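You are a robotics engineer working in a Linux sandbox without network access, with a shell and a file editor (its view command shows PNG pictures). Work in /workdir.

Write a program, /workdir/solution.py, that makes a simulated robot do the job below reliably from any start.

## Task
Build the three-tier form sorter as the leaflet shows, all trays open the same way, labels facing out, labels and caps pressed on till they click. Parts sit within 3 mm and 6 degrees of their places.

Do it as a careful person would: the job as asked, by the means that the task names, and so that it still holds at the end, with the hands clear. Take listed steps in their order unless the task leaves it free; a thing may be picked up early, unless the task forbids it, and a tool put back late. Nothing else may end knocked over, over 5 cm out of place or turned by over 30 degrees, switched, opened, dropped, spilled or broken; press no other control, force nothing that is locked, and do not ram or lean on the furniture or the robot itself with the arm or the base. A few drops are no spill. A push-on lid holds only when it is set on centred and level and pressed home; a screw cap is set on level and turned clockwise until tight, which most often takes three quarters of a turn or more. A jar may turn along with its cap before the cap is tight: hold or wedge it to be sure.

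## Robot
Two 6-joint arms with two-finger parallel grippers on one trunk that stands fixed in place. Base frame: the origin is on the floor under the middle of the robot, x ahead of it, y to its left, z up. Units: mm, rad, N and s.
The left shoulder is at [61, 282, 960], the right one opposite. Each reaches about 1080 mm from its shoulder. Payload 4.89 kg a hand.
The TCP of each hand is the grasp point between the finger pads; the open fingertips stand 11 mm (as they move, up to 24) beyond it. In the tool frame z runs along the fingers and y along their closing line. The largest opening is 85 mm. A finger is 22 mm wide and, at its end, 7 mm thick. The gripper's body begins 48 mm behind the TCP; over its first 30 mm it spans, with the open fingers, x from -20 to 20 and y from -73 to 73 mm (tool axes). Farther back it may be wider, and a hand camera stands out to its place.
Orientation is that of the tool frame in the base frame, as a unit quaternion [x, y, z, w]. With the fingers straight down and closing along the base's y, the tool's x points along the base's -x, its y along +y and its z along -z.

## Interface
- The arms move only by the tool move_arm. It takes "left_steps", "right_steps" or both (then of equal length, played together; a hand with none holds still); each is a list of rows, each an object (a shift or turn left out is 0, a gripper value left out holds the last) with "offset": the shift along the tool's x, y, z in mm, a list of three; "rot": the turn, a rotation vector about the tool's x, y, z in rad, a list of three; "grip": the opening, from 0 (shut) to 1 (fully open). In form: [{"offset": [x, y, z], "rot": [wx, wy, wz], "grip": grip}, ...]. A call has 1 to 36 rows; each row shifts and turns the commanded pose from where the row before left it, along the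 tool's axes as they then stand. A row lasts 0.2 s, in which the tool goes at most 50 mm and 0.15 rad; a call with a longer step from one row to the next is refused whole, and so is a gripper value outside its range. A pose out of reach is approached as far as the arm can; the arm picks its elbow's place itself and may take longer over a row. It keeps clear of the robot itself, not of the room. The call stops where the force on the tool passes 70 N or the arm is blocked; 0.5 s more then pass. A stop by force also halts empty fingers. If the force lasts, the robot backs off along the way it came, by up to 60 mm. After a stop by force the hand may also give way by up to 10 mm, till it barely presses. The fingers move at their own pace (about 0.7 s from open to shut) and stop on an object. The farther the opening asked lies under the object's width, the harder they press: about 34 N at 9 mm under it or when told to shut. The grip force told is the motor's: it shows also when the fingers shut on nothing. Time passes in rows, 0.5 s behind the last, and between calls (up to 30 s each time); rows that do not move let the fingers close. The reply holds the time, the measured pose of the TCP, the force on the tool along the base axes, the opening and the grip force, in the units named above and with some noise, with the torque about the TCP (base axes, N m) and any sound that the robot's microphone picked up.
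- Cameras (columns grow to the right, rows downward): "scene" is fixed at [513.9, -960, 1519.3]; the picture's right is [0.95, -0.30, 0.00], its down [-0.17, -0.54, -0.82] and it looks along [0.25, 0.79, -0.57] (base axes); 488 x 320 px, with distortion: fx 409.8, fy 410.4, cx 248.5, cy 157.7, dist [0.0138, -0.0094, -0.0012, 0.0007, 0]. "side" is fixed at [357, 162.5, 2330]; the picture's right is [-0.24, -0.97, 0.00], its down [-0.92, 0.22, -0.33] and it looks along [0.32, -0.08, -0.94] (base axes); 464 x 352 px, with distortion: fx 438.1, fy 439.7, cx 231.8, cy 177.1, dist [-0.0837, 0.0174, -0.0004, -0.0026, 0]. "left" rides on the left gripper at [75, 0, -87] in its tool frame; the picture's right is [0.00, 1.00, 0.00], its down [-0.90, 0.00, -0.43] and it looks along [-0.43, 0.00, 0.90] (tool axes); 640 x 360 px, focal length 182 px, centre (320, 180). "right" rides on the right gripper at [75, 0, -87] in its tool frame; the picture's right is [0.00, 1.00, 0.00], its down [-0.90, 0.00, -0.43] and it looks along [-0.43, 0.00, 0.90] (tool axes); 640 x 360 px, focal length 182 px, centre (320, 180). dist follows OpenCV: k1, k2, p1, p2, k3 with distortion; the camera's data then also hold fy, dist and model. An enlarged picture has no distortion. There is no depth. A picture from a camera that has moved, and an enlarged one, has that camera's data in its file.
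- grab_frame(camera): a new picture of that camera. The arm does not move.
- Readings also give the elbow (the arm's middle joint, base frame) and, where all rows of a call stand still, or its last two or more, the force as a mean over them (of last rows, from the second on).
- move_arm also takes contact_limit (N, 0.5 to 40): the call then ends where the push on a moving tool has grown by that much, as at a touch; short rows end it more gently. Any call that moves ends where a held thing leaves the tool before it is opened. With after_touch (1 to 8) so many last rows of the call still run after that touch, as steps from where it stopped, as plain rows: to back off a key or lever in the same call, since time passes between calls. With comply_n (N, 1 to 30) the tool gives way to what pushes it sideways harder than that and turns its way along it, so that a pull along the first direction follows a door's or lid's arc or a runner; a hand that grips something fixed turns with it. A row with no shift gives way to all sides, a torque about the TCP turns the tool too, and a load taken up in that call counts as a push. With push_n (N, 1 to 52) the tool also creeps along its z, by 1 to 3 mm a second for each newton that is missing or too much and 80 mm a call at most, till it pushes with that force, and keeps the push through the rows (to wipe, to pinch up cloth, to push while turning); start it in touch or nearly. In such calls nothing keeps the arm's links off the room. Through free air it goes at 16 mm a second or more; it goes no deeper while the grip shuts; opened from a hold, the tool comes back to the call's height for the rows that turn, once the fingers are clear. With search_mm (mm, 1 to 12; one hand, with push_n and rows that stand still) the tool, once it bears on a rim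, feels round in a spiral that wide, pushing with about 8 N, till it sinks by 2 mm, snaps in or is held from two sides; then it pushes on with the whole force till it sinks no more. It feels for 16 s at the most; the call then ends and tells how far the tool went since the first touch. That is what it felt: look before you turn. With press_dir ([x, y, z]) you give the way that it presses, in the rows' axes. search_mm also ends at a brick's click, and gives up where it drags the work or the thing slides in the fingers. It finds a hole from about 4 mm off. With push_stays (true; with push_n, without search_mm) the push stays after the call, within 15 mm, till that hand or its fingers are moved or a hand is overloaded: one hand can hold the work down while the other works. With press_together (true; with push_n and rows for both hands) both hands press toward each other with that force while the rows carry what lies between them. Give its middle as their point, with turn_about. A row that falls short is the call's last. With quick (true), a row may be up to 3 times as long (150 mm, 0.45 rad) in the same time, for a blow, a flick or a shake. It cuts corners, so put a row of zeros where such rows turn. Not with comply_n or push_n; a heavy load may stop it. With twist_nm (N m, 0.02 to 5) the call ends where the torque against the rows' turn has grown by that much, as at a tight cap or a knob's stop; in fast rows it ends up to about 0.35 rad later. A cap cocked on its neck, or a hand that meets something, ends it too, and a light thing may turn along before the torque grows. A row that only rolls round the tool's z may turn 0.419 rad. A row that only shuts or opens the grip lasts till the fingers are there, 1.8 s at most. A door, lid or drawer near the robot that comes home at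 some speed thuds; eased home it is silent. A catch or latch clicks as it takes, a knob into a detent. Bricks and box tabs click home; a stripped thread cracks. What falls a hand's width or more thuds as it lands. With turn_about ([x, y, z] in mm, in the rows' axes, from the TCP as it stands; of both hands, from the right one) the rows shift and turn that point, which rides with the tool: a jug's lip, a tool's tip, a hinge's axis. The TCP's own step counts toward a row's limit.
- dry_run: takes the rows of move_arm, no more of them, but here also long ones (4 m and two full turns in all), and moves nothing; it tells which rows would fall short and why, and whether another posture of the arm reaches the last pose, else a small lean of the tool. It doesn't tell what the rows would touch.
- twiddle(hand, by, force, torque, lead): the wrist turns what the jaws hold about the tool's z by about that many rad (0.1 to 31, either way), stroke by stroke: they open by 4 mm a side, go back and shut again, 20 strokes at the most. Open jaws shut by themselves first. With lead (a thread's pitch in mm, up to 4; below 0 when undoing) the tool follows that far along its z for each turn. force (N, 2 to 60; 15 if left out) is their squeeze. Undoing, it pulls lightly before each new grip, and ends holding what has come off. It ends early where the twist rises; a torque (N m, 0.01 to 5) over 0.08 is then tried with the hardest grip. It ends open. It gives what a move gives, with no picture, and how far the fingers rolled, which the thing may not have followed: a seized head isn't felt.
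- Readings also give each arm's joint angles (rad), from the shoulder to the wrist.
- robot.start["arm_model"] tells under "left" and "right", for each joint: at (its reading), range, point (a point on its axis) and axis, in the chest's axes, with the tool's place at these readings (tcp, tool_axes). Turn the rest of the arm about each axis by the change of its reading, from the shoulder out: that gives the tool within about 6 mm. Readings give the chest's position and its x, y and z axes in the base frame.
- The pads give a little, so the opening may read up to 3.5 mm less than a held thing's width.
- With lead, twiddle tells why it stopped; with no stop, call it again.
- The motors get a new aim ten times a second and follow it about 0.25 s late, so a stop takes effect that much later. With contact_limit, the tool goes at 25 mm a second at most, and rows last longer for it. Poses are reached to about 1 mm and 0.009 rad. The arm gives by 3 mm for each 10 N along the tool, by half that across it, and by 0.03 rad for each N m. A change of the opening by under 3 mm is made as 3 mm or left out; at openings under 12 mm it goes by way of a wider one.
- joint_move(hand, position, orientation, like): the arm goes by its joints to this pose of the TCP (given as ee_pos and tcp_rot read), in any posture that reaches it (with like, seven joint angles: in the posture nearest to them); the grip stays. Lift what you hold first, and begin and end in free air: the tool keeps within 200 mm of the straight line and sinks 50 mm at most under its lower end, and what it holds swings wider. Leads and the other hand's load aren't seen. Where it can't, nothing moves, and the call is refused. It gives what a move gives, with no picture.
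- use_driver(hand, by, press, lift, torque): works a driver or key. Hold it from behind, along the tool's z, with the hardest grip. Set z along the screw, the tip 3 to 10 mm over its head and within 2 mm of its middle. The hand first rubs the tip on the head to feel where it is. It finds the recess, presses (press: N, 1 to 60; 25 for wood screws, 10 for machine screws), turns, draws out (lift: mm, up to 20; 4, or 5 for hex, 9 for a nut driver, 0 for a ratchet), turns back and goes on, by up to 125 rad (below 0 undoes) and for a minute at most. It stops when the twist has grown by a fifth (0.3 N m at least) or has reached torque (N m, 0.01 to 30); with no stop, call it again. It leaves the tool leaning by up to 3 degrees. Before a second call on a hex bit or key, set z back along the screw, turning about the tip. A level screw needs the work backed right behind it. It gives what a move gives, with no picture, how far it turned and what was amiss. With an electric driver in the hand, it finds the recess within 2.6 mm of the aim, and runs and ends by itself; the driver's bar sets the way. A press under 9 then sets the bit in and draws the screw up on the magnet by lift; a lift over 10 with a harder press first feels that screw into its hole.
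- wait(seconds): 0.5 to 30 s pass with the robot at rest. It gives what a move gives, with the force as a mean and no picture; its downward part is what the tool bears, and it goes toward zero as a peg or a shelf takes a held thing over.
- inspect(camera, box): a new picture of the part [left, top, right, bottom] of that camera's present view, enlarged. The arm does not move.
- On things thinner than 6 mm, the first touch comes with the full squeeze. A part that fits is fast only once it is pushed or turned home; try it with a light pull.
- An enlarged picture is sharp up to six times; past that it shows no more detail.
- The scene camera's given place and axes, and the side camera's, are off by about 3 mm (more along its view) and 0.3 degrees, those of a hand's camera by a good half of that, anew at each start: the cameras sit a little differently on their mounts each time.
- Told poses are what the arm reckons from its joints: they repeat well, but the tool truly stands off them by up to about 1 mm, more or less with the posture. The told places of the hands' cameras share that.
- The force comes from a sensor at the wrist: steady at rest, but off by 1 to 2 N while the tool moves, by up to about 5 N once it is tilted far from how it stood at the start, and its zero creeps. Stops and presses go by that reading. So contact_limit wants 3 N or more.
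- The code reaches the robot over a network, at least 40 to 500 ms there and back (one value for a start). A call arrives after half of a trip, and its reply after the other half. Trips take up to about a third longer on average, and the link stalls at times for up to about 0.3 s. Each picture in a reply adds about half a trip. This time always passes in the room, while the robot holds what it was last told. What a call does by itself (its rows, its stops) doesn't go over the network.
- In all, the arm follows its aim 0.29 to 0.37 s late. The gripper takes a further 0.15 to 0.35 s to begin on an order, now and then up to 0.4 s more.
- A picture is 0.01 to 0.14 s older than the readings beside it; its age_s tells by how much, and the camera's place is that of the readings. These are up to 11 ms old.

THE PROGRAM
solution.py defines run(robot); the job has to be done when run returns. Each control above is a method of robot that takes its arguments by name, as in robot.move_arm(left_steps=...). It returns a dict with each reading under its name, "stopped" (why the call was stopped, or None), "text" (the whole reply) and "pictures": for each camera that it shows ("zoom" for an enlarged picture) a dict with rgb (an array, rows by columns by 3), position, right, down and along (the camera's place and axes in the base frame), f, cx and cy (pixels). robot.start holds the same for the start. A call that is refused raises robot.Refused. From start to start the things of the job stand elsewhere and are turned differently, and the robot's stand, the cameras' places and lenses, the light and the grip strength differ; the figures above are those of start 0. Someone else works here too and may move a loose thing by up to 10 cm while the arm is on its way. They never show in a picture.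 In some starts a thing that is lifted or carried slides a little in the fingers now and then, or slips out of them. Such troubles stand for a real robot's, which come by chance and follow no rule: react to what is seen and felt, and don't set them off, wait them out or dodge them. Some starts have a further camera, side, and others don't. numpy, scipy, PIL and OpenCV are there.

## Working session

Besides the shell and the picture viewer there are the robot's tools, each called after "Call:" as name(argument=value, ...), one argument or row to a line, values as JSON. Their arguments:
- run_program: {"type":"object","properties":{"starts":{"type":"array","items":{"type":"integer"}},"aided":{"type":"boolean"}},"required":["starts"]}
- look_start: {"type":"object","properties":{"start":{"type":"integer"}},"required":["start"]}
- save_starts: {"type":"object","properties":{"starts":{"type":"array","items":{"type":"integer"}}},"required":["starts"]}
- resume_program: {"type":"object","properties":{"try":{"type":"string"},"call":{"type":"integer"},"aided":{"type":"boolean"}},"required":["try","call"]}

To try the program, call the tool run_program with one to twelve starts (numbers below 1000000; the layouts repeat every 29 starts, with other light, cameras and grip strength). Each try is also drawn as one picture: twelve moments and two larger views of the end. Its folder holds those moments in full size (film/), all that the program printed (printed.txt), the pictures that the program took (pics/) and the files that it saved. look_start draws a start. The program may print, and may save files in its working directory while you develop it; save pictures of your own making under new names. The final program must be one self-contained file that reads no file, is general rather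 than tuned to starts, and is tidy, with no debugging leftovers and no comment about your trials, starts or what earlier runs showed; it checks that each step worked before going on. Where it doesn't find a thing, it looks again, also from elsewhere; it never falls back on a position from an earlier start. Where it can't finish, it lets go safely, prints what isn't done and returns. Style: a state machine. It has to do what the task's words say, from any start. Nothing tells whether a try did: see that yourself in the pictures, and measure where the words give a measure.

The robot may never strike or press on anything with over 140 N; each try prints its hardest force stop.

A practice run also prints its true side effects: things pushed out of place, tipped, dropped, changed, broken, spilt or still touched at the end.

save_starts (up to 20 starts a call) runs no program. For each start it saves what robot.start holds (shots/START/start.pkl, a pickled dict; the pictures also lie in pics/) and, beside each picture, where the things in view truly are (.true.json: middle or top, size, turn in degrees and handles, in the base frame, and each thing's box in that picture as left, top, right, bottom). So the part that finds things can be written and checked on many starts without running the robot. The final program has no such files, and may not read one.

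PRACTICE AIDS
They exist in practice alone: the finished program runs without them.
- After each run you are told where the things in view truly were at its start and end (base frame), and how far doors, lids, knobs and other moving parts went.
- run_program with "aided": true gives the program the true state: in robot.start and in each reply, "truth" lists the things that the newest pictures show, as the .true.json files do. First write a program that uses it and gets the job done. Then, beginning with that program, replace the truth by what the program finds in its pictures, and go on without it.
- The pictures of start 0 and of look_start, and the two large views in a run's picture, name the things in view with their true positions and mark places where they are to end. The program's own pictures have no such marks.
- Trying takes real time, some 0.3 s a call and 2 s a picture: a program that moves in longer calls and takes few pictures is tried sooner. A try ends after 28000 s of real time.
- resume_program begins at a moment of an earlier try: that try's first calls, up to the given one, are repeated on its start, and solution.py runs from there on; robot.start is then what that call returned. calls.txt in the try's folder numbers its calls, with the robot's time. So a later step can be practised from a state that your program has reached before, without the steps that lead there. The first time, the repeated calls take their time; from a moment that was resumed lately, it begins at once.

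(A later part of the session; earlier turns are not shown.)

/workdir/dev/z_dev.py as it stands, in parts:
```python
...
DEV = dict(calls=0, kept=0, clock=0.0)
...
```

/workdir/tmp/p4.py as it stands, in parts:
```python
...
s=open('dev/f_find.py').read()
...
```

View /workdir/runs/046_start152/film.png

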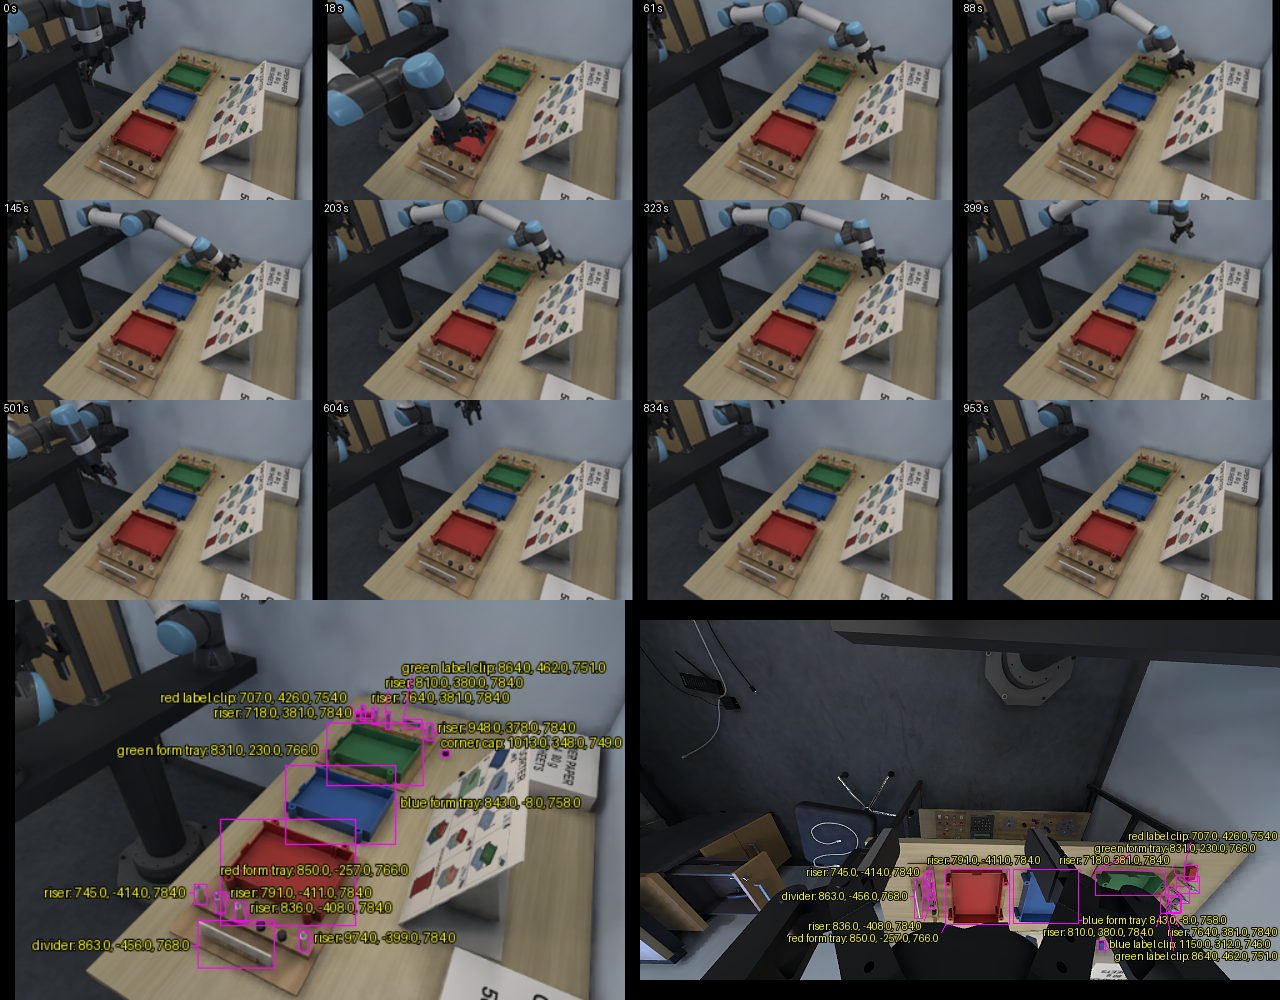

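```bash
cd /workdir && cat dev/g_arm.py dev/h_bench.py
```

```text
# ---------------------------------------------------------------- the arms

ROW_SHIFT, ROW_TURN = 45.0, 0.14


def paced(leg, tail):
    """Poses along a leg, one for each row, so that the tool starts and stops gently."""
    gaps = [gap_between(a, b) for a, b in zip(leg, leg[1:])]
    lengths = np.cumsum([0] + [max(d / ROW_SHIFT, a / ROW_TURN, 1e-9) for d, a in gaps])
    for count in itertools.count(1):
        k = np.arange(count)
        steps = np.minimum(0.97, 0.35 * np.minimum(k + 1, count - k))
        if steps.sum() >= lengths[-1]:
            break
    marks = np.cumsum(steps) * lengths[-1] / steps.sum()
    if tail and lengths[-1] - np.append(0, marks)[-2] > 0.13:
        marks = np.insert(marks, -1, marks[-1] - 0.06)
    places = np.interp(marks, lengths, np.arange(len(leg)))
    return [blend(leg[i], leg[i + 1], place - i)
            for place, i in zip(places, np.minimum(places.astype(int), len(leg) - 2))]


class Arm:
    """One arm with its gripper and camera, and what it holds."""

    def __init__(self, robot, hand):
        self.robot, self.hand = robot, hand
        self.kinematics = Kinematics(robot.start, hand)
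        self.load = self.hold = self.grasp = self.plumb = None
        self.clicked = False
        self.gains = np.ones(3)
        self._read(robot.start)
        self.mount = inverse(self.pose) @ told_camera(robot.start["pictures"][hand])
        self.trim = np.eye(4)

    def _read(self, reply):
        self.pose = frame(reply[self.hand + "_ee_pos"],
                          Rotation.from_quat(reply[self.hand + "_tcp_rot"]).as_matrix())
        self.opening = reply[self.hand + "_gripper_width"]
        self.force = np.array(reply[self.hand + "_wrist_force"], float)
        heard = str(reply.get("heard", ""))
        self.clicked |= "snap" in heard or "click" in heard
        if self.load is not None:
            self.load.pose = self.pose @ inverse(self.hold)

    def _run(self, rows, **options):
        """Plays the rows; tells why they stopped, if they did."""
        for first in range(0, len(rows), 36):
            reply = self.robot.move_arm(**{self.hand + "_steps": rows[first:first + 36]}, **options)
            self._read(reply)
            if reply["stopped"]:
                return reply["stopped"]
        return None

    def _rows(self, legs, tail):
        poses = [self.pose] + [pose for leg in legs for pose in paced(leg, tail and leg is legs[-1])]
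        steps = [inverse(a) @ b for a, b in zip(poses, poses[1:])]
        return [{"offset": step[:3, 3].tolist(), "rot": rotvec(step[:3, :3]).tolist()} for step in steps]

    def travel(self, legs, opening=None):
        """Follows a route through free air, setting the fingers on its last leg."""
        rows = self._rows(legs, True)
        if opening is not None:
            rows[-min(len(rows), 6)]["grip"] = opening / 85
        stopped, goal = self._run(rows), legs[-1][-1]
        if not stopped and gap_between(self.pose, goal)[0] > 2:
            stopped = self._run(self._rows([[self.pose, goal]], True))
        distance, angle = gap_between(self.pose, goal)
        if stopped or distance > 6 or angle > 0.06:
            raise Setback(f"the {self.hand} arm fell short: {stopped}")

    def go(self, pose):
        self.travel([[self.pose, pose]])

    def feel(self, pose, limit):
        """Goes slowly to the pose; tells whether something was touched on the way."""
        stopped = self._run(self._rows([[self.pose, pose]], False), contact_limit=limit)
        if stopped and "left the tool" in stopped:
            raise Setback(f"the {self.hand} arm fell short: {stopped}")
        return bool(stopped)

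    def grip(self, opening):
        self._run([{"grip": min(opening / 85, 1.0)}])

    def take(self, part, hold):
        """Notes the load, the tool's pose in its frame, and which way was down as it was gripped."""
        self.load, self.hold, self.grasp, self.plumb = part, hold, hold, self.downward()

    def downward(self):
        """The way down between the finger pads, in the tool frame."""
        return unit(-self.pose[2, :3] * (1, 0, 1))

    def reachable(self, poses):
        """The first of the poses that the arm can take, else the one that it comes nearest to."""
        return poses[np.minimum(self.kinematics.solve(np.array(poses))[1], 0.03).argmax()]

    def rise(self, by):
        """Goes straight up, as far as the arm reaches."""
        self.go(self.reachable([shifted(self.pose, Z * height) for height in np.linspace(by, 1, 8)]))

    def push(self, force, rows, slide=(0, 0, 0), **options):
        """Pushes straight down with this force for so many rows, sliding so far meanwhile."""
        row = {"offset": (np.array(slide) @ self.pose[:3, :3] / rows).tolist()}
        return self._run([row] * rows, push_n=force, press_dir=(-self.pose[2, :3]).tolist(), **options)

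    def camera(self, poses):
        return poses @ self.mount @ self.trim

    def glimpse(self, poses, points):
        """Where points lie in the camera's whole picture, for tool poses (n, 4, 4)."""
        picture, camera = self.robot.start["pictures"][self.hand], self.camera(poses)
        v = (np.reshape(points, (-1, 3)) - camera[..., None, :3, 3]) @ camera[..., :3, :3]
        return (picture["cx"], picture["cy"]) + picture["f"] * v[..., :2] / np.maximum(v[..., 2:], 1.0)

    def picture(self, point=None, radius=0.0):
        """The whole picture, or the enlarged part of it that shows a ball round the point."""
        if point is None:
            picture = self.robot.grab_frame(camera=self.hand)["pictures"][self.hand]
        else:
            size = np.array(self.robot.start["pictures"][self.hand]["rgb"].shape[1::-1], float)
            axes = self.camera(self.pose)[:3, :3].T
            uv = self.glimpse(self.pose, point + radius * np.vstack([axes, -axes]))
            half = size * np.clip((np.ptp(uv, axis=0) / size).max(), 1 / 6, 1) / 2
            middle = np.clip((uv.min(0) + uv.max(0)) / 2, half, size - half)
            box = np.append(middle - half, middle + half).tolist()
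            picture = self.robot.inspect(camera=self.hand, box=box)["pictures"]["zoom"]
        self.pose = told_camera(picture) @ inverse(self.mount)
        return dict(picture, rgb=np.asarray(picture["rgb"])[..., :3] * self.gains)

    def calibrate(self):
        """Finds how the camera truly sits and its colour cast, by how it sees the open fingers."""
        views = [View(self.picture(apply(self.pose, (0, y, 5)), 14), self.mount) for y in (-45, 45)]
        fingers, spread = finger_lines(self.opening), [4.5] * 3 + [0.004] * 3
        found = max((fit(fingers, frame(self.mount[:3, :3] @ offset), views, spread, about=self.mount[:3, 3])
                     for offset in itertools.product((0, -4, 4), (0, -4, 4), (0, -6, 6))),
                    key=lambda each: each.share)
        if found.share < 0.7:
            raise Setback(f"the {self.hand} camera does not show its fingers")
        self.trim = inverse(self.mount) @ inverse(found.pose) @ self.mount
        plate = np.array([(11, y, z) for y in (44.5, 46, 47.5) for z in range(-8, 5)], float)
        grey = np.exp(np.median([view.read(view.tone, view.project(apply(found.pose, plate * (1, side, 1))))
                                 for view, side in zip(views, (-1, 1))], (0, 1))) - 14
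        self.gains = self.gains * np.clip(grey.mean() / grey, 0.75, 1.33)
        note("gains", self.hand, (100 * self.gains).round(), found.share)

    def hand_balls(self):
        """Balls in the tool frame that fill the hand and its load."""
        balls = hand_balls(round(min(self.opening, 85)))
        if self.load is None:
            return balls
        points = self.load.shape.points
        points = apply(inverse(self.hold), points[::1 + len(points) // 70])
        return np.vstack([balls, np.column_stack([points, np.zeros(len(points))])])

    def posture(self, poses):
        """Joint angles for tool poses, and the room left; there is none where the camera meets the forearm."""
        q, room = self.kinematics.solve(poses)
        _, at = self.kinematics.links(q)
        camera = placed(poses, np.array([CAMERA_BALL[:3]]))[:, 0] - at["end"]
        along = unit(at["elbow"] - at["end"])
        off = camera - along * np.maximum((camera * along).sum(1, keepdims=True), 0)
        return q, np.minimum(room, (np.linalg.norm(off, axis=1) - CAMERA_BALL[3] - 52) / 100)

    def link_balls(self, q):
        """Middles (n, m, 3) and radii of balls that fill the arm for joint angles (n, 6)."""
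        _, at = self.kinematics.links(q)
        lateral, n, e, z = self.kinematics.lateral, at["n"], at["e"], at["z"]
        outward = n * self.kinematics.side
        rods = [(self.kinematics.base + lateral[1] * n, at["elbow"] + lateral[1] * n, 65, 6),
                (at["elbow"] + 10 * outward, at["elbow"] + lateral[1] * n, 70, 3),
                (at["elbow"] + lateral[3] * n, at["end"] + lateral[3] * n, 55, 9),
                (at["end"] + 8 * outward, at["bend"], 55, 4),
                (at["bend"] - 20 * e, at["centre"], 55, 3),
                (at["centre"] - 20 * z, at["centre"] + 150 * z, 53, 4)]
        middles = [a + share * (b - a) for a, b, _, count in rods for share in np.linspace(0, 1, count)]
        return np.stack(middles, 1), np.repeat([rod[2] for rod in rods], [rod[3] for rod in rods])


# ------------------------------------------------- what is known of the bench

TABLE_HEIGHT = 740.0
TABLE_SHAPE = Shape([[(0, 750), (-1200, 0), (-40, 0)]], pitch=5000)
COLOURS = ("blue", "green", "red")
Step = collections.namedtuple("Step", "name choices support seat")


@functools.lru_cache(maxsize=None)
def lump(radius):
    """Stands in for a thing that has only been sighted."""
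    return Shape(rods=[(0, 0, -10, max(12, radius / 2.6), radius, radius)], pitch=100)


class Bench:
    """The table, what stands fast on it, the parts of the kit, and the steps of the leaflet."""

    def __init__(self):
        kinds = make_kinds()
        self.trays = [Part(f"{colour} tray", kinds["top tray" if colour == "red" else "tray"], colour)
                      for colour in COLOURS]
        self.labels = [Part(f"{colour} label", kinds["label"], colour) for colour in COLOURS]
        self.risers = [Part("riser", kinds["riser"], "pale") for _ in range(8)]
        self.caps = [Part("cap", kinds["cap"], "black") for _ in range(4)]
        self.divider = Part("divider", kinds["divider"], "pale")
        self.parts = [*self.trays, *self.labels, *self.risers, *self.caps, self.divider]
        self.table = None
        self.racks, self.backdrop = {}, []
        self.steps = list(self._leaflet())

    def _leaflet(self):
        """The steps in their order. A seat is given in the frame of the base tray."""
        corners = [f"{'rear' if x > 0 else 'front'} {'left' if y > 0 else 'right'}" for x, y in HOLES]
        for tier, (tray, label) in enumerate(zip(self.trays, self.labels)):
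            floor = tier * TIER
            if tier > 0:
                yield Step(tray.name, [tray], self.trays[tier - 1], frame(Z * floor))
            if tier == 2:
                yield Step("divider", [self.divider], tray, frame((GUIDE_X, 0, floor + 24)))
            yield Step(label.name, [label], tray, frame((-115.5, 0, floor + 26)))
            name, choices, height = ("cap", self.caps, 7) if tier == 2 else ("riser", self.risers, 20)
            for corner, (x, y) in zip(corners, HOLES):
                yield Step(f"{corner} {name} on the {tray.name}", choices, tray,
                           frame((x, y, floor + TRAY_HEIGHT + height)))

    def things(self, *without):
        return [part for part in self.parts if part.pose is not None and part not in without]

    def solids(self, *without):
        """The bodies whose shapes and places are known well."""
        ground = [] if self.table is None else [(TABLE_SHAPE, self.table), *self.racks.values()]
        return ground + [(part.shape, part.pose) for part in self.things(*without) if part.sure]

    def obstacles(self, *without):
        """All that a hand has to keep clear of."""
        lumps = [(lump(round(part.shape.size)), part.pose) for part in self.things(*without) if not part.sure]
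        return self.solids(*without) + self.backdrop + lumps

    def surface(self, eye, ray):
        """Where a ray first meets a known surface, or None."""
        points = eye + np.arange(40, 1200, 1.5)[:, None] * ray
        solid = clearance(points[:, None], 0.0, self.solids(), 1.0) < 0
        return points[solid.argmax()] if solid.any() else None

    def by_colour(self, part, points):
        """Whether the part would stand out by its colour at each of these points."""
        tray = self.trays[self.labels.index(part)] if part in self.labels else None
        if tray is None or tray.pose is None:
            return np.full(len(points), part.colour != "pale")
        return (np.abs(apply(inverse(tray.pose), points) - 18 * Z) > (130, 96, 34)).any(1)

    def inland(self, points):
        """Whether points lie well behind the table's front edge."""
        return apply(inverse(self.table), points)[..., 0] > 130

    def goal(self, step):
        return self.trays[0].pose @ step.seat

    def top_tray(self):
        return [tray for tray in self.trays if tray.seat is not None][-1]

    def move_tower(self, pose):
        """Takes a new pose of the topmost built-in tray for all that is built together."""
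        base = flat_frame(*pose[:2, 3], TABLE_HEIGHT, yaw_of(pose))
        for part in self.parts:
            if part.seat is not None:
                part.pose = base @ part.seat

    def move_rack(self, side, pose):
        """Takes a new pose of a rack for all that lies on it."""
        shape, was = self.racks[side]
        self.racks[side] = shape, pose

        def carried(thing):
            local = inverse(was) @ thing
            aboard = (np.abs(local[:3, 3] - shape.middle) < shape.most - shape.middle)[:2].all()
            return pose @ local if aboard else thing

        for part in self.parts:
            if "rack" in part.homes:
                part.homes["rack"] = carried(part.homes["rack"])
            if part.pose is not None and part.seat is None and part not in self.trays:
                part.pose = carried(part.pose)

    def levels(self, points, *without):
        """The height of the topmost known surface at each of the points' places."""
        heights = np.arange(TABLE_HEIGHT + 230.5, TABLE_HEIGHT - 2, -1.0)
        column = points[:, None] * (1, 1, 0) + heights[:, None] * Z
        solid = clearance(column.reshape(-1, 1, 3), 0.0, self.solids(*without), 1.0) < 0
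        solid = solid.reshape(len(points), -1)
        return np.where(solid.any(1), heights[solid.argmax(1)] + 0.5, 0.0)

    def settled(self, part, pose):
        """The pose with a round part's y axis level, and laid flat where it nearly lies flat."""
        R = pose[:3, :3]
        if part.shape.round and abs(R[2, 2]) < 0.995:
            R = axes_from(R[:, 2], np.cross(Z, R[:, 2]))
        up = np.abs(R[2]).argmax()
        flat = frame(pose[:3, 3], swing(R[:, up] * np.sign(R[2, up]), Z) @ R)
        points = apply(flat, part.shape.points)
        drop = points[:, 2].min() - self.levels(pose[None, :3, 3], part)[0]
        if part.shape.size * math.acos(min(abs(R[2, up]), 1)) < 2.8 and abs(drop) < 2:
            return shifted(flat, -drop * Z)
        return frame(pose[:3, 3], R)

    def clearings(self, part):
        """Level places with room round them, where a small part can be laid down."""
        spots = level_grid(self.table, np.arange(48, 340, 24), np.arange(-1100, -99, 25), 0).reshape(-1, 3)
        ring = np.array([turn(Z * angle)[:, 0] for angle in np.arange(8) * np.pi / 4])
        spots[:, 2] = self.levels(spots, part)
        above = spots[:, None] + np.vstack([Z, Z + 22 * ring]) * (1, 1, 26)
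        room = clearance(above, 0.0, self.obstacles(part))
        spots = spots[(room > 24) & (spots[:, 2] < TABLE_HEIGHT + 20)]
        round_about = self.levels((spots[:, None] + 38 * ring).reshape(-1, 3), part).reshape(-1, 8)
        spots = spots[(round_about == spots[:, 2:]).all(1)]
        for tray in self.things(part):
            if tray in self.trays and (tray.colour == part.colour or tray.seat is not None):
                spots = spots[(np.abs(apply(inverse(tray.pose), spots)[:, :2]) > (117, 83)).any(1)]
        return spots
```

```bash
cd /workdir && cat dev/a_math.py | sed -n 90,177p; cat dev/z_dev.py; cat mk.sh; cat dev/e11.py; cat tmp/ck.py; cat tmp/sub.py
```

```text
def swing(a, b):
    """The least turn that takes direction a to direction b."""
    axis = np.cross(a, b)
    if np.linalg.norm(axis) < 1e-9:
        axis = np.cross(a, X if abs(unit(a)[0]) < 0.9 else Y)
    return turn(unit(axis) * angle_between(a, b))


def gap_between(A, B):
    """Distance and angle between two frames."""
    return (float(np.linalg.norm(A[:3, 3] - B[:3, 3])),
            float(np.linalg.norm(rotvec(A[:3, :3].T @ B[:3, :3]))))


def blend(A, B, share):
    return frame(A[:3, 3] + share * (B[:3, 3] - A[:3, 3]),
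                 A[:3, :3] @ turn(share * rotvec(A[:3, :3].T @ B[:3, :3])))


# -------------------------------------------------------------- kinematics

class Kinematics:
    """One arm, in the posture with the elbow up and the wrist ahead of the forearm."""

    def __init__(self, start, hand):
        model = start["arm_model"][hand]
        used = [0, 1, 3, 4, 5, 6]
        point = np.array(model["point"], float)[used] + start["chest position"]
        axis = np.array(model["axis"], float)[used]
        tcp = np.array(model["tcp"], float) + start["chest position"]
        self.range = np.array(model["range"], float)[used]
        self.base = point[0]
        self.side = 1.0 if self.base[1] > 0 else -1.0
        across = unit(axis[1])
        self.lateral = (point - self.base) @ across
        plane = point - self.lateral[:, None] * across
        self.upper = np.linalg.norm(plane[2] - plane[1])
        self.fore = np.linalg.norm(plane[3] - plane[2])
        self.wrist = abs((point[5] - point[4]) @ unit(axis[4]))
        self.hand = -(point[4] - tcp) @ np.array(model["tool_axes"][2], float)

    def _plane(self, heading):
        c, s, o = np.cos(heading), np.sin(heading), np.zeros_like(heading)
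        return np.stack([c, s, o], -1), np.stack([-s, c, o], -1)

    def solve(self, poses):
        """Joint angles for tool poses (n, 4, 4), and how much room is left to the limits."""
        poses = np.asarray(poses).reshape(-1, 4, 4)
        x, z = poses[:, :3, 0], poses[:, :3, 2]
        centre = poses[:, :3, 3] - self.hand * z - self.base
        radius = np.maximum(np.hypot(centre[:, 0], centre[:, 1]), 1.0)
        heading = (np.arctan2(centre[:, 1], centre[:, 0])
                   - np.arcsin(np.clip(self.lateral[4] / radius, -1, 1)))
        u, n = self._plane(heading)
        e = unit(np.cross(z, n))
        w = centre - self.wrist * e
        out, up = (w * u).sum(1), w[:, 2]
        span = np.hypot(out, up)
        elbow = np.arccos(np.clip((span ** 2 - self.upper ** 2 - self.fore ** 2)
                                  / (2 * self.upper * self.fore), -1, 1))
        lift = np.arctan2(out, up) - np.arctan2(self.fore * np.sin(elbow),
                                                self.upper + self.fore * np.cos(elbow))
        pitch = lift + elbow + np.arctan2(e[:, 2], (e * u).sum(1))
        sway = np.arccos(np.clip(-self.side * (z * n).sum(1), -1, 1))
        roll = self.side * np.arctan2((np.cross(z, e) * x).sum(1), -(e * x).sum(1))
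        q = np.stack([-self.side * heading, lift, elbow, pitch, sway, roll], 1)
        room = np.minimum(q - self.range[:, 0], self.range[:, 1] - q).min(1)
        return q, np.min([room, elbow - 0.12, np.sin(sway) - 0.3, 2.58 - sway], 0)

    def links(self, q):
        """Tool poses and the points along the arm for joint angles (n, 6)."""
        q = np.asarray(q, float).reshape(-1, 6)
        u, n = self._plane(-self.side * q[:, 0])

        def ray(angle):
            return np.sin(angle)[:, None] * u + np.cos(angle)[:, None] * Z

        elbow = self.base + self.upper * ray(q[:, 1])
        end = elbow + self.fore * ray(q[:, 1] + q[:, 2])
        e = ray(q[:, 1] + q[:, 2] - q[:, 3] + np.pi / 2)
        bend = end + self.lateral[4] * n
        centre = bend + self.wrist * e
        z = np.sin(q[:, 4:5]) * np.cross(n, e) - self.side * np.cos(q[:, 4:5]) * n
        x = -np.cos(q[:, 5:6]) * e + self.side * np.sin(q[:, 5:6]) * np.cross(z, e)
        poses = np.tile(np.eye(4), (len(q), 1, 1))
        poses[:, :3] = np.stack([x, np.cross(z, x), z, centre + self.hand * z], -1)
        return poses, dict(n=n, e=e, z=z, elbow=elbow, end=end, bend=bend, centre=centre)


# ---- development only
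import pickle, os, json, time
np.set_printoptions(precision=2, suppress=True, linewidth=200)
DEV = dict(calls=0, kept=0, clock=0.0)
def _fmt(x):
    if isinstance(x, np.ndarray):
        if x.shape == (4, 4): return f"<{x[0,3]:.1f} {x[1,3]:.1f} {x[2,3]:.1f} x{x[:3,0].round(2)} z{x[:3,2].round(2)}>"
        return str(x.round(3 if np.abs(x).max() < .2 else 1).tolist()).replace(',', '')
    if isinstance(x, (float, np.floating)): return f"{x:.2f}"
    return str(x)
def note(*a):
    open('log.txt', 'a').write(f"{DEV['calls']:4d} " + ' '.join(map(_fmt, a)) + '\n')
def _slim(v):
    return dict(jpg=cv2.imencode('.png', np.clip(np.exp(v.tone) - 14, 0, 255).round().astype(np.uint8))[1] if not hasattr(v, 'raw') else cv2.imencode('.png', v.raw)[1], f=v.f, cx=v.cx + .5, cy=v.cy + .5, camera=v.camera, blockers=[_body(b) for b in v.blockers])
def _body(b): return (dict(b[0].__dict__), b[1])
def keep(tag, **kw):
    kw['views'] = [_slim(v) for v in kw['views']]; kw['bodies'] = [_body(b) for b in kw['bodies']]
    pickle.dump(kw, open(f"k{DEV['calls']:04d}_{tag}.pkl", 'wb'))
_vi = View.__init__
def _vinit(s, picture, *a):
    s.raw = np.ascontiguousarray(np.asarray(picture['rgb'])[..., :3]).round().clip(0, 255).astype(np.uint8); _vi(s, picture, *a)
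View.__init__ = _vinit
class Counted:
    def __init__(s, r): s._r = r; s.start = r.start; s.Refused = r.Refused
    def __getattr__(s, n):
        f = getattr(s._r, n)
        def g(**kw):
            DEV['calls'] += 1
            r = f(**kw); DEV['clock'] = r.get('clock', DEV['clock']); DEV['last'] = r
            extra = {k: v for k, v in r.items() if v and k not in ('text', 'pictures', 'truth', 'clock') and not k.startswith(('left', 'right', 'chest', 'stopped in', 'stops so'))}
            if 'changed by as much' in str(extra.get('stopped')): del extra['stopped']
            if extra and n == 'move_arm': note('   reply', extra)
            return r
        return g
def _dump(o, b):
    if isinstance(o, Part): return ('P', b.bench.parts.index(o))
    if isinstance(o, Arm): return ('A', b.arms.index(o))
    if isinstance(o, Step): return ('S', o.name)
    if isinstance(o, Shape): return ('H', dict(o.__dict__))
    if isinstance(o, Move): return ('M', [_dump(x, b) for x in o])
    if type(o) is dict and o and type(next(iter(o.values()))) is tuple: return ('D', {k: _dump(v, b) for k, v in o.items()})
    if type(o) is list: return ('L', [_dump(x, b) for x in o])
    if type(o) is tuple: return ('T', [_dump(x, b) for x in o])
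    return ('V', o)
def _load(t, b):
    k, o = t
    if k == 'H': s = Shape.__new__(Shape); s.__dict__.update(o); return s
    if k == 'D': return {a: _load(v, b) for a, v in o.items()}
    if k in 'LTM': o = [_load(x, b) for x in o]
    return dict(P=lambda: b.bench.parts[o], A=lambda: b.arms[o], S=lambda: next(s for s in b.bench.steps if s.name == o), M=lambda: Move(*o), T=lambda: tuple(o)).get(k, lambda: o)()
SKIP = ('setbacks', 'bench', 'arms', 'planner', 'eyes', 'robot', 'kinematics', 'kind', 'shape', 'steps', 'parts')
def _objs(b): return [b, b.bench, b.eyes, *b.arms, *b.bench.parts]
def checkpoint(b, state):
    note('==', state.__name__, f"t={DEV['clock']:.0f} cpu={time.process_time():.0f}")
    start = dict(b.arms[0].robot.start)
    start['pictures'] = {k: dict(p, rgb=np.zeros(p['rgb'].shape[:2] + (0,))) for k, p in start['pictures'].items()}
    objs = [{k: _dump(v, b) for k, v in o.__dict__.items() if k not in SKIP} for o in _objs(b)]
    pickle.dump(dict(state=state.__name__, start=start, objs=objs), open(f"c{DEV['calls']:04d}.pkl", 'wb'))
    if DEV.get('until') and DEV['until'](b, state): raise SystemExit
def restore(robot, path):
    c = pickle.load(open(path, 'rb')); robot.start = c['start']; b = Builder(robot)
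    for o, d in zip(_objs(b), c['objs']): o.__dict__.update({k: _load(v, b) for k, v in d.items()})
    if len(getattr(b.bench, 'ground', ())) == 3: b.bench.racks = dict(zip((-1, 1), b.bench.__dict__.pop('ground')[1:]))
    return b, getattr(b, c['state'])
def inject(b, chances, seed=0):
    """Test hook: the program's own hand lets go in mid-carry."""
    rng = np.random.default_rng(seed + int(abs(b.arms[0].pose[0, 3]) * 10)); travel = Arm.travel; left = dict(chances)
    def t(s, legs, opening=None):
        k = s.load.name.split()[-1] if s.load is not None else None
        rows = s._rows(legs, True)
        if k in left and len(rows) > 7 and left[k][1] > 0 and rng.random() < left[k][0]:
            left[k] = (left[k][0], left[k][1] - 1); n = rng.integers(0, len(rows)); rows[n]['grip'] = min((s.opening + (30 if k == 'tray' else 14)) / 85, 1)
            s._run(rows[:n + 3]); s.robot.wait(seconds=1); note('INJECTED', s.load.name, s.load.pose[:3, 3])
            if k == 'tray': part, s.load = s.load, None; s.rise(50); s.load, s.hold = part, inverse(part.pose) @ s.pose
            raise Setback('injected drop')
        return travel(s, legs, opening)
    Arm.travel = t
def run(robot):
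    robot = Counted(robot)
    if RESUME:
        DEV['calls'] = int(RESUME[-8:-4]); b, state = restore(robot, RESUME)
    else:
        b = Builder(robot); state = b.survey
    try:
        if 'experiment' in globals(): state = experiment(b, state)
        b.run(state)
    except SystemExit: pass
    if 'truth' in robot._r.start:
        seen = {}
        for cam in ('scene', 'left', 'right'):
            for t in robot.grab_frame(camera=cam).get('truth', []): seen[t['name'], tuple(t['centre'])] = t
        json.dump(list(seen.values()), open('end.json', 'w'))
#!/bin/bash
# mk.sh [checkpoint|-] [experiment file]
cd /workdir; cat dev/[a-w]_*.py dev/z_dev.py > solution.py
R="None"; [ -n "$1" ] && [ "$1" != "-" ] && R="'/workdir/$1'"
echo "RESUME = $R" >> solution.py
[ -n "$2" ] && cat $2 >> solution.py
python3 tmp/names.py solution.py; python3 -c "import ast;ast.parse(open('solution.py').read())" && wc -l solution.py
[ "$R" = None ] && python3 tmp/smoke.py
def experiment(b, state):
    start = DEV['calls']
    DEV['until'] = lambda b, s: s.__name__ == 'tick' or DEV['calls'] > start + 200
    for part in b.bench.parts: part.__dict__.setdefault('missed', False)
    return state
exec(open('/workdir/tmp/kv.py').read().split("if __name__")[0])
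_z=open('/workdir/dev/z_dev.py').read()
exec(_z[_z.index('def _fmt'):_z.index('def note')]); exec(_z[_z.index('def _dump'):_z.index('def checkpoint')]); exec(_z[_z.index('def restore'):_z.index('def inject')])
def note(*a): print('   #',*map(_fmt,a))
class FR:
    Refused=KeyError
def ck(run,call=None):
    fs=sorted(glob.glob(f'/workdir/runs/{run}/c*.pkl'))
    f=fs[-1] if call is None else [x for x in fs if int(x[-8:-4])<=call][-1]
    b,s=restore(FR(),f); print(f,s.__name__); return b
def sub(f,*pairs):
    s=open(f).read()
    for a,b in zip(pairs[::2],pairs[1::2]):
        assert s.count(a)==1,(f,a,s.count(a))
        s=s.replace(a,b)
    open(f,'w').write(s)
```

```bash
cd /workdir && cat > dev/e13.py <<'E'
def experiment(b, state):
    DEV['until'] = lambda b, s: s.__name__ == 'tick' or b.count['setbacks'] >= 3
    return state
E
./mk.sh - dev/e13.py; cat dev/d_parts.py; cat dev/e_kinds.py
```

```text
2849 solution.py
smoke ok


# ------------------------------------------------------ the parts of the kit

TRAY_HEIGHT, LIP_HEIGHT, TIER = 36.0, 16.0, 76.0
HOLES = [(90.0, 91.0), (90.0, -91.0), (-90.0, 91.0), (-90.0, -91.0)]
GUIDE_X = 70.0
RAIL_RISERS, RAIL_CAPS = (-115.0, -69.0, -23.0, 115.0), (23.0, 69.0)
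BOARD_TOP, RAIL_TOP, HOLDER_Y = 8.0, 24.0, 50.0


def tray_shape(guides):
    """Origin under the middle of the floor, x toward the back wall."""
    boxes = [[(-117, 117), (-83, 83), (0, 4)], [(114, 117), (-80, 80), (4, 36)],
             [(-117, -114), (-80, 80), (4, 16)], [(-117, -114), (-15, 15), (16, 26)]]
    for side in (-1, 1):
        boxes.append([(-117, 117), (80 * side, 83 * side), (4, 36)])
        for way in (-1, 1) if guides else ():
            boxes.append([(GUIDE_X + 4.5 * way, GUIDE_X + 6.5 * way), (72 * side, 80 * side), (4, 36)])
    return Shape(boxes, rods=[(x, y, 0, 36, 9.5, 9.5) for x, y in HOLES],
                 rings=[(x, y, 36, 4.25) for x, y in HOLES], pitch=6)


def rack_shape(side):
    """A packing board with its rail; origin on the table under the middle of the rail."""
    boxes = [[(-140, 140), (-255 * side, 75 * side), (0, BOARD_TOP)],
             [(-130, 130), (-12, 12), (BOARD_TOP, RAIL_TOP)]]
    for way in (-1, 1) if side < 0 else ():
        boxes.append([(-50, 50), (2.6 * way - HOLDER_Y, 8.5 * way - HOLDER_Y), (BOARD_TOP, 20)])
    return Shape(boxes, pitch=8)


PLAIN_TRAY, TOP_TRAY = tray_shape(False), tray_shape(True)
RISER_SHAPE = Shape(rods=[(0, 0, -20, 20, 7, 7), (0, 0, -29, 29, 4, 4), (0, 0, 29, 34, 4, 2),
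                          (0, 0, -34, -29, 2, 4)], rings=[(0, 0, 34, 2), (0, 0, -34, 2)], pitch=2)
CAP_SHAPE = Shape(rods=[(0, 0, -7, 3, 9, 9), (0, 0, 3, 7, 9, 6), (0, 0, -12.5, -7, 4, 4),
                        (0, 0, -15, -12.5, 2.5, 4)],
                  rings=[(0, 0, 3, 9), (0, 0, 7, 6), (0, 0, -15, 2.5)], pitch=2)
LABEL_SHAPE = Shape([[(-5.75, 5.75), (-28.75, 28.75), (-9.75, 9.75)]], pitch=2.5)
DIVIDER_SHAPE = Shape([[(-2, 2), (-78.5, 78.5), (-20, 20)]], pitch=4)


# ---------------------------------------------------------------- the hand

CAMERA_BALL = (81, 0, -107, 24)


def finger_tip(opening):
    """How far the fingertips stand beyond the TCP."""
    return math.sqrt(57.5 ** 2 - (opening / 2 - 5.6) ** 2) - 33.0


def finger_lines(opening):
    """The outline of the two finger plates as the hand's own camera sees it."""
    tip, paths = finger_tip(opening), []
    for side in (-1, 1):
        y, back = side * opening / 2, side * (opening / 2 + 6.5)
        paths += [[(-11, y, tip - 24), (-11, y, tip - 8)], [(-4, y, tip), (4, y, tip)],
                  [(10.15, y + side, tip - 2.2), (10.15, back - side, tip - 2.2)],
                  [(11, back, tip - 15), (11, back, tip - 7)],
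                  [(11, y + 2.5 * side, tip - 37.5), (11, back - 0.5 * side, tip - 37.5)]]
    return Shape(paths=paths, pitch=1.0)


@functools.lru_cache(maxsize=None)
def hand_shape(opening):
    """What the hand hides from a camera."""
    tip, half = finger_tip(opening), opening / 2
    boxes = [[(-21, 21), (-43, 43), (-100, -47)]]
    for side in (-1, 1):
        for x, y0, y1, z0, z1 in ((11.3, half + 0.3, half + 7.3, tip - 38, tip + 0.3),
                                  (8, half + 7, half + 15, tip - 45, tip - 5),
                                  (20, half - 1, half + 36, tip - 60, tip - 38),
                                  (20, half * 0.6 - 1, half + 36, -95, tip - 48)):
            boxes.append([(-x, x), (side * y0, side * y1), (z0, z1)])
    return Shape(boxes, rods=[(0, 0, -290, -100, 42, 42)], pitch=100)


@functools.lru_cache(maxsize=None)
def hand_balls(opening):
    """Balls (x, y, z, r) in the tool frame that fill the gripper, its camera and the last joint."""
    tip, half = finger_tip(opening), opening / 2
    balls = [(0, 0, z, 43) for z in range(-130, -281, -30)]
    balls += [CAMERA_BALL, (58, 0, -121, 17), (-40, 0, -100, 22), (-40, 0, -122, 22)]
    for side in (-1, 1):
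        balls += [(x, side * (half + y), tip - 0.5, 0.5)
                  for x in (-10.5, -5, 0, 5, 10.5) for y in (0.5, 6.5)]
        balls += [(x, side * (half + 3.5), tip - z, 3.5)
                  for x in (-7.5, 0, 7.5) for z in (4, 10, 16, 23, 31)]
        balls += [(x, side * (half + 9.5), tip - z, 4.5) for x in (-3.5, 3.5) for z in (12, 20, 29)]
        balls += [(0, side * (half + 14), tip - 38, 10), (0, side * 8, -66, 20), (0, side * 22, -85, 22)]
        for x in (-7, 7):
            balls += [(x, side * (half + 8), tip - 49, 13), (x, side * (half + 21), tip - 52, 13),
                      (x, side * (half / 2 + 29), tip / 2 - 64, 15)]
    return np.array(balls, float)


@functools.lru_cache(maxsize=None)
def grip_balls(width, spare):
    """The hand as it stands open round a thing, with its fingertips as they shut on it."""
    shut = hand_balls(width)
    return np.vstack([hand_balls(min(width + spare, 85)), shut[shut[:, 3] < 1]])


# ------------------------------------------- how each kind may be held and laid

def pinches(shape, middle, closing, ahead, angles, reaches, slides):
    """Tool poses in a part's frame, with the width held and a cost for a poor hold.

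    The fingers close along one axis through the middle and point along `ahead`, turned about
    that axis by the angles. Their tips pass the middle by a reach and stand aside by a slide.
    """
    middle, closing = np.array(middle, float), unit(closing)
    run = np.arange(0, 43, 0.1)
    half = run[np.argmax(shape.distance(middle + run[:, None] * closing) > -1e-6)]
    pad = np.array([(x, 0, -z) for x in range(-10, 11, 2) for z in range(1, 36, 2)], float)
    pad[:, 2] += finger_tip(2 * half)
    balls = hand_balls(round(2 * half + 6))
    found = []
    for angle, reach, slide in itertools.product(angles, reaches, slides):
        R = axes_from(turn(closing * math.radians(angle)) @ ahead, closing)
        pose = frame(middle + R @ (slide, 0, reach - finger_tip(2 * half)), R)
        touched = pad[shape.distance(apply(pose, pad + (half - 0.25) * Y)) < 0]
        free = (shape.distance(apply(pose, balls[:, :3])) - balls[:, 3]).min()
        if len(touched) >= 6 and free > 1.5:
            spread = np.linalg.norm(touched - touched.mean(0), axis=1).mean()
            x, _, z = touched.mean(0)
            cost = 3.5 / spread + 3 / min(11 - abs(x), finger_tip(2 * half) - z) + 0.01 * abs(slide)
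            found += [(pose, 2 * half, cost), (pose @ frame(R=turn(Z * np.pi)), 2 * half, cost)]
    return found


class Kind:
    """What like parts share: the shape, the turns that leave it as it was, and the holds.

    A part may be laid down in one of its rests; after a fall it may also stand on a perch.
    The entry tells how far above its seat it first meets its mate.
    """

    def __init__(self, shape, turns, holds, rests, entry, perches=()):
        self.shape, self.entry = shape, entry
        self.turns = np.array([frame(R=R) for R in turns])
        self.holds, self.widths, self.costs = (np.array(column) for column in zip(*holds))
        turned = shape.distance(shape.points @ rests[0].T * (-1, -1, 1) @ rests[0])
        self.period = np.pi if turned.max() < 0.5 else 2 * np.pi
        self.rests, self.perches = ([frame(Z * -(shape.points @ R[2]).min(), R) for R in each]
                                    for each in (rests, perches))


def make_kinds():
    spins = [turn(Z * angle) for angle in np.radians(np.arange(0, 360, 20))]
    flips = [np.eye(3), turn(X * np.pi), turn(Y * np.pi), turn(Z * np.pi)]
    circle, side = np.arange(0, 360, 11.25), turn(Y * np.pi / 2)
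    kinds = {}
    for name, shape in (("tray", PLAIN_TRAY), ("top tray", TOP_TRAY)):
        holds = [hold for y in (-81.5, 81.5) for hold in pinches(
            shape, (0, y, 20), Y, -Z, range(-40, 41, 10), (5, 9), (-16, 0, 16))]
        kinds[name] = Kind(shape, flips[:1], holds, flips[:1], 14)
    holds = [hold for z in (0, 9) for hold in pinches(
        RISER_SHAPE, (0, 0, z), Y, -Z, (0, 15, 30, 40, 45, 50, 60, 75, 90), (0, 4, 9, 14), (-5, -3.5, 0, 3.5, 5))]
    holds += pinches(RISER_SHAPE, (0, 0, 0), Z, X, (0,), (2.5, 4.5), (-6, 0, 6))
    kinds["riser"] = Kind(RISER_SHAPE, spins + [R @ flips[1] for R in spins], holds, [side], 14, flips[:1])
    holds = pinches(CAP_SHAPE, (0, 0, -1), Y, -Z, circle[:17], (1.5, 4, 6.5), (-7, -3.5, 0, 3.5, 7))
    holds += pinches(CAP_SHAPE, (0, 0, -4), Z, X, (0,), (4, 7), (-4, 0, 4))
    kinds["cap"] = Kind(CAP_SHAPE, spins, holds, [side], 8, flips[:2])
    holds = pinches(LABEL_SHAPE, (0, 0, 0), Y, -Z, circle, (-2.2, 0.5, 3.2, 7), (-8, -3, 0, 3, 8))
    for y in (-14, 0, 14):
        holds += pinches(LABEL_SHAPE, (0, y, 0), X, -Z, circle, (1, 6), (0,))
        holds += pinches(LABEL_SHAPE, (0, y, 0), Z, X, circle, (-1, 3), (-8, 0, 8))
    kinds["label"] = Kind(LABEL_SHAPE, flips[:1], holds, [flips[0], side, side.T], 10)
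    holds = [hold for y in (0, 25, 50) for hold in pinches(
        DIVIDER_SHAPE, (0, y, 10), X, -Z, range(-70, 71, 10), (8, 14), (0,))]
    for y in (30, 55):
        holds += pinches(DIVIDER_SHAPE, (0, y, 0), Z, X, range(-45, 46, 15), (0.6, 4, 9), (0,))
    kinds["divider"] = Kind(DIVIDER_SHAPE, flips, holds, [flips[0], side], 33)
    return kinds


class Part:
    """One thing of the kit.

    Its pose is None till it is sighted, and rough till it is sure. A doubtful part has been looked
    at, but it is not clear which way round it lies. A stray one has left the place where it was
    packed. Its homes are the poses in which a hole or a slot would hold it, and its seat is set
    once it is built in. A missed one was once not seen in its seat and has not been taken up since.
    """

    def __init__(self, name, kind, colour):
        self.name, self.kind, self.colour = name, kind, colour
        self.shape = kind.shape
        self.pose = self.seat = None
        self.sure = self.doubtful = self.stray = self.laid_out = self.clicked = self.missed = False
        self.last_seen, self.homes = None, {}

    def lose(self):
        self.pose, self.sure = None, False

    def offsets(self, goal):
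        """How each of its points stands off its place at the goal, were it turned the nearest way."""
        poses = goal @ self.kind.turns
        nearest = poses[np.einsum("nij,ij->n", poses[:, :3, :3], self.pose[:3, :3]).argmax()]
        points = self.shape.points * (Z if self.shape.round else 1)
        return apply(self.pose, points) - apply(nearest, points)
```

Call:
run_program(
  starts=[152],
)

```text
start 152: the program ran to its end; ended at 290 s after 122 calls; force stops 0; side effects: none; picture: runs/047_start152/film.png
truly, at the start (base frame, mm): blue form tray middle [843.0, -8.0, 758.0], turned -88.0 degrees; riser middle [718.0, 381.0, 784.0], turned -91.0 degrees; riser middle [745.0, -414.0, 784.0], turned -86.0 degrees; riser middle [764.0, 381.0, 784.0], turned -91.0 degrees; riser middle [948.0, 378.0, 784.0], turned -91.0 degrees; green form tray middle [831.0, 230.0, 766.0], turned -91.0 degrees; riser middle [791.0, -411.0, 784.0], turned -86.0 degrees; riser middle [810.0, 380.0, 784.0], turned -91.0 degrees; riser middle [974.0, -399.0, 784.0], turned -86.0 degrees; riser middle [836.0, -408.0, 784.0], turned -86.0 degrees; red form tray middle [850.0, -257.0, 766.0], turned -86.0 degrees; divider middle [863.0, -456.0, 768.0], turned 4.0 degrees; blue label clip middle [1084.0, 367.0, 746.0], turned 25.0 degrees; green label clip middle [864.0, 462.0, 751.0], turned 177.0 degrees; red label clip middle [707.0, 426.0, 754.0], turned 25.0 degrees; corner cap middle [1013.0, 348.0, 749.0], turned 38.0 degrees
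truly, at the end (base frame, mm): blue form tray middle [844.0, -8.0, 758.0], turned -88.0 degrees; riser middle [718.0, 381.0, 784.0], turned -91.0 degrees; riser middle [745.0, -414.0, 784.0], turned -86.0 degrees; riser middle [764.0, 381.0, 784.0], turned -91.0 degrees; riser middle [948.0, 378.0, 784.0], turned -91.0 degrees; green form tray middle [831.0, 230.0, 766.0], turned -91.0 degrees; riser middle [791.0, -411.0, 784.0], turned -86.0 degrees; riser middle [810.0, 380.0, 784.0], turned -91.0 degrees; riser middle [974.0, -399.0, 784.0], turned -86.0 degrees; riser middle [836.0, -408.0, 784.0], turned -86.0 degrees; red form tray middle [850.0, -257.0, 766.0], turned -86.0 degrees; divider middle [863.0, -456.0, 768.0], turned 4.0 degrees; blue label clip middle [729.0, -12.0, 766.0], turned -88.0 degrees; green label clip middle [864.0, 462.0, 751.0], turned 177.0 degrees; red label clip middle [707.0, 426.0, 754.0], turned 25.0 degrees; corner cap middle [1013.0, 348.0, 749.0], turned 38.0 degrees
Setback: the blue label is not where it was
```

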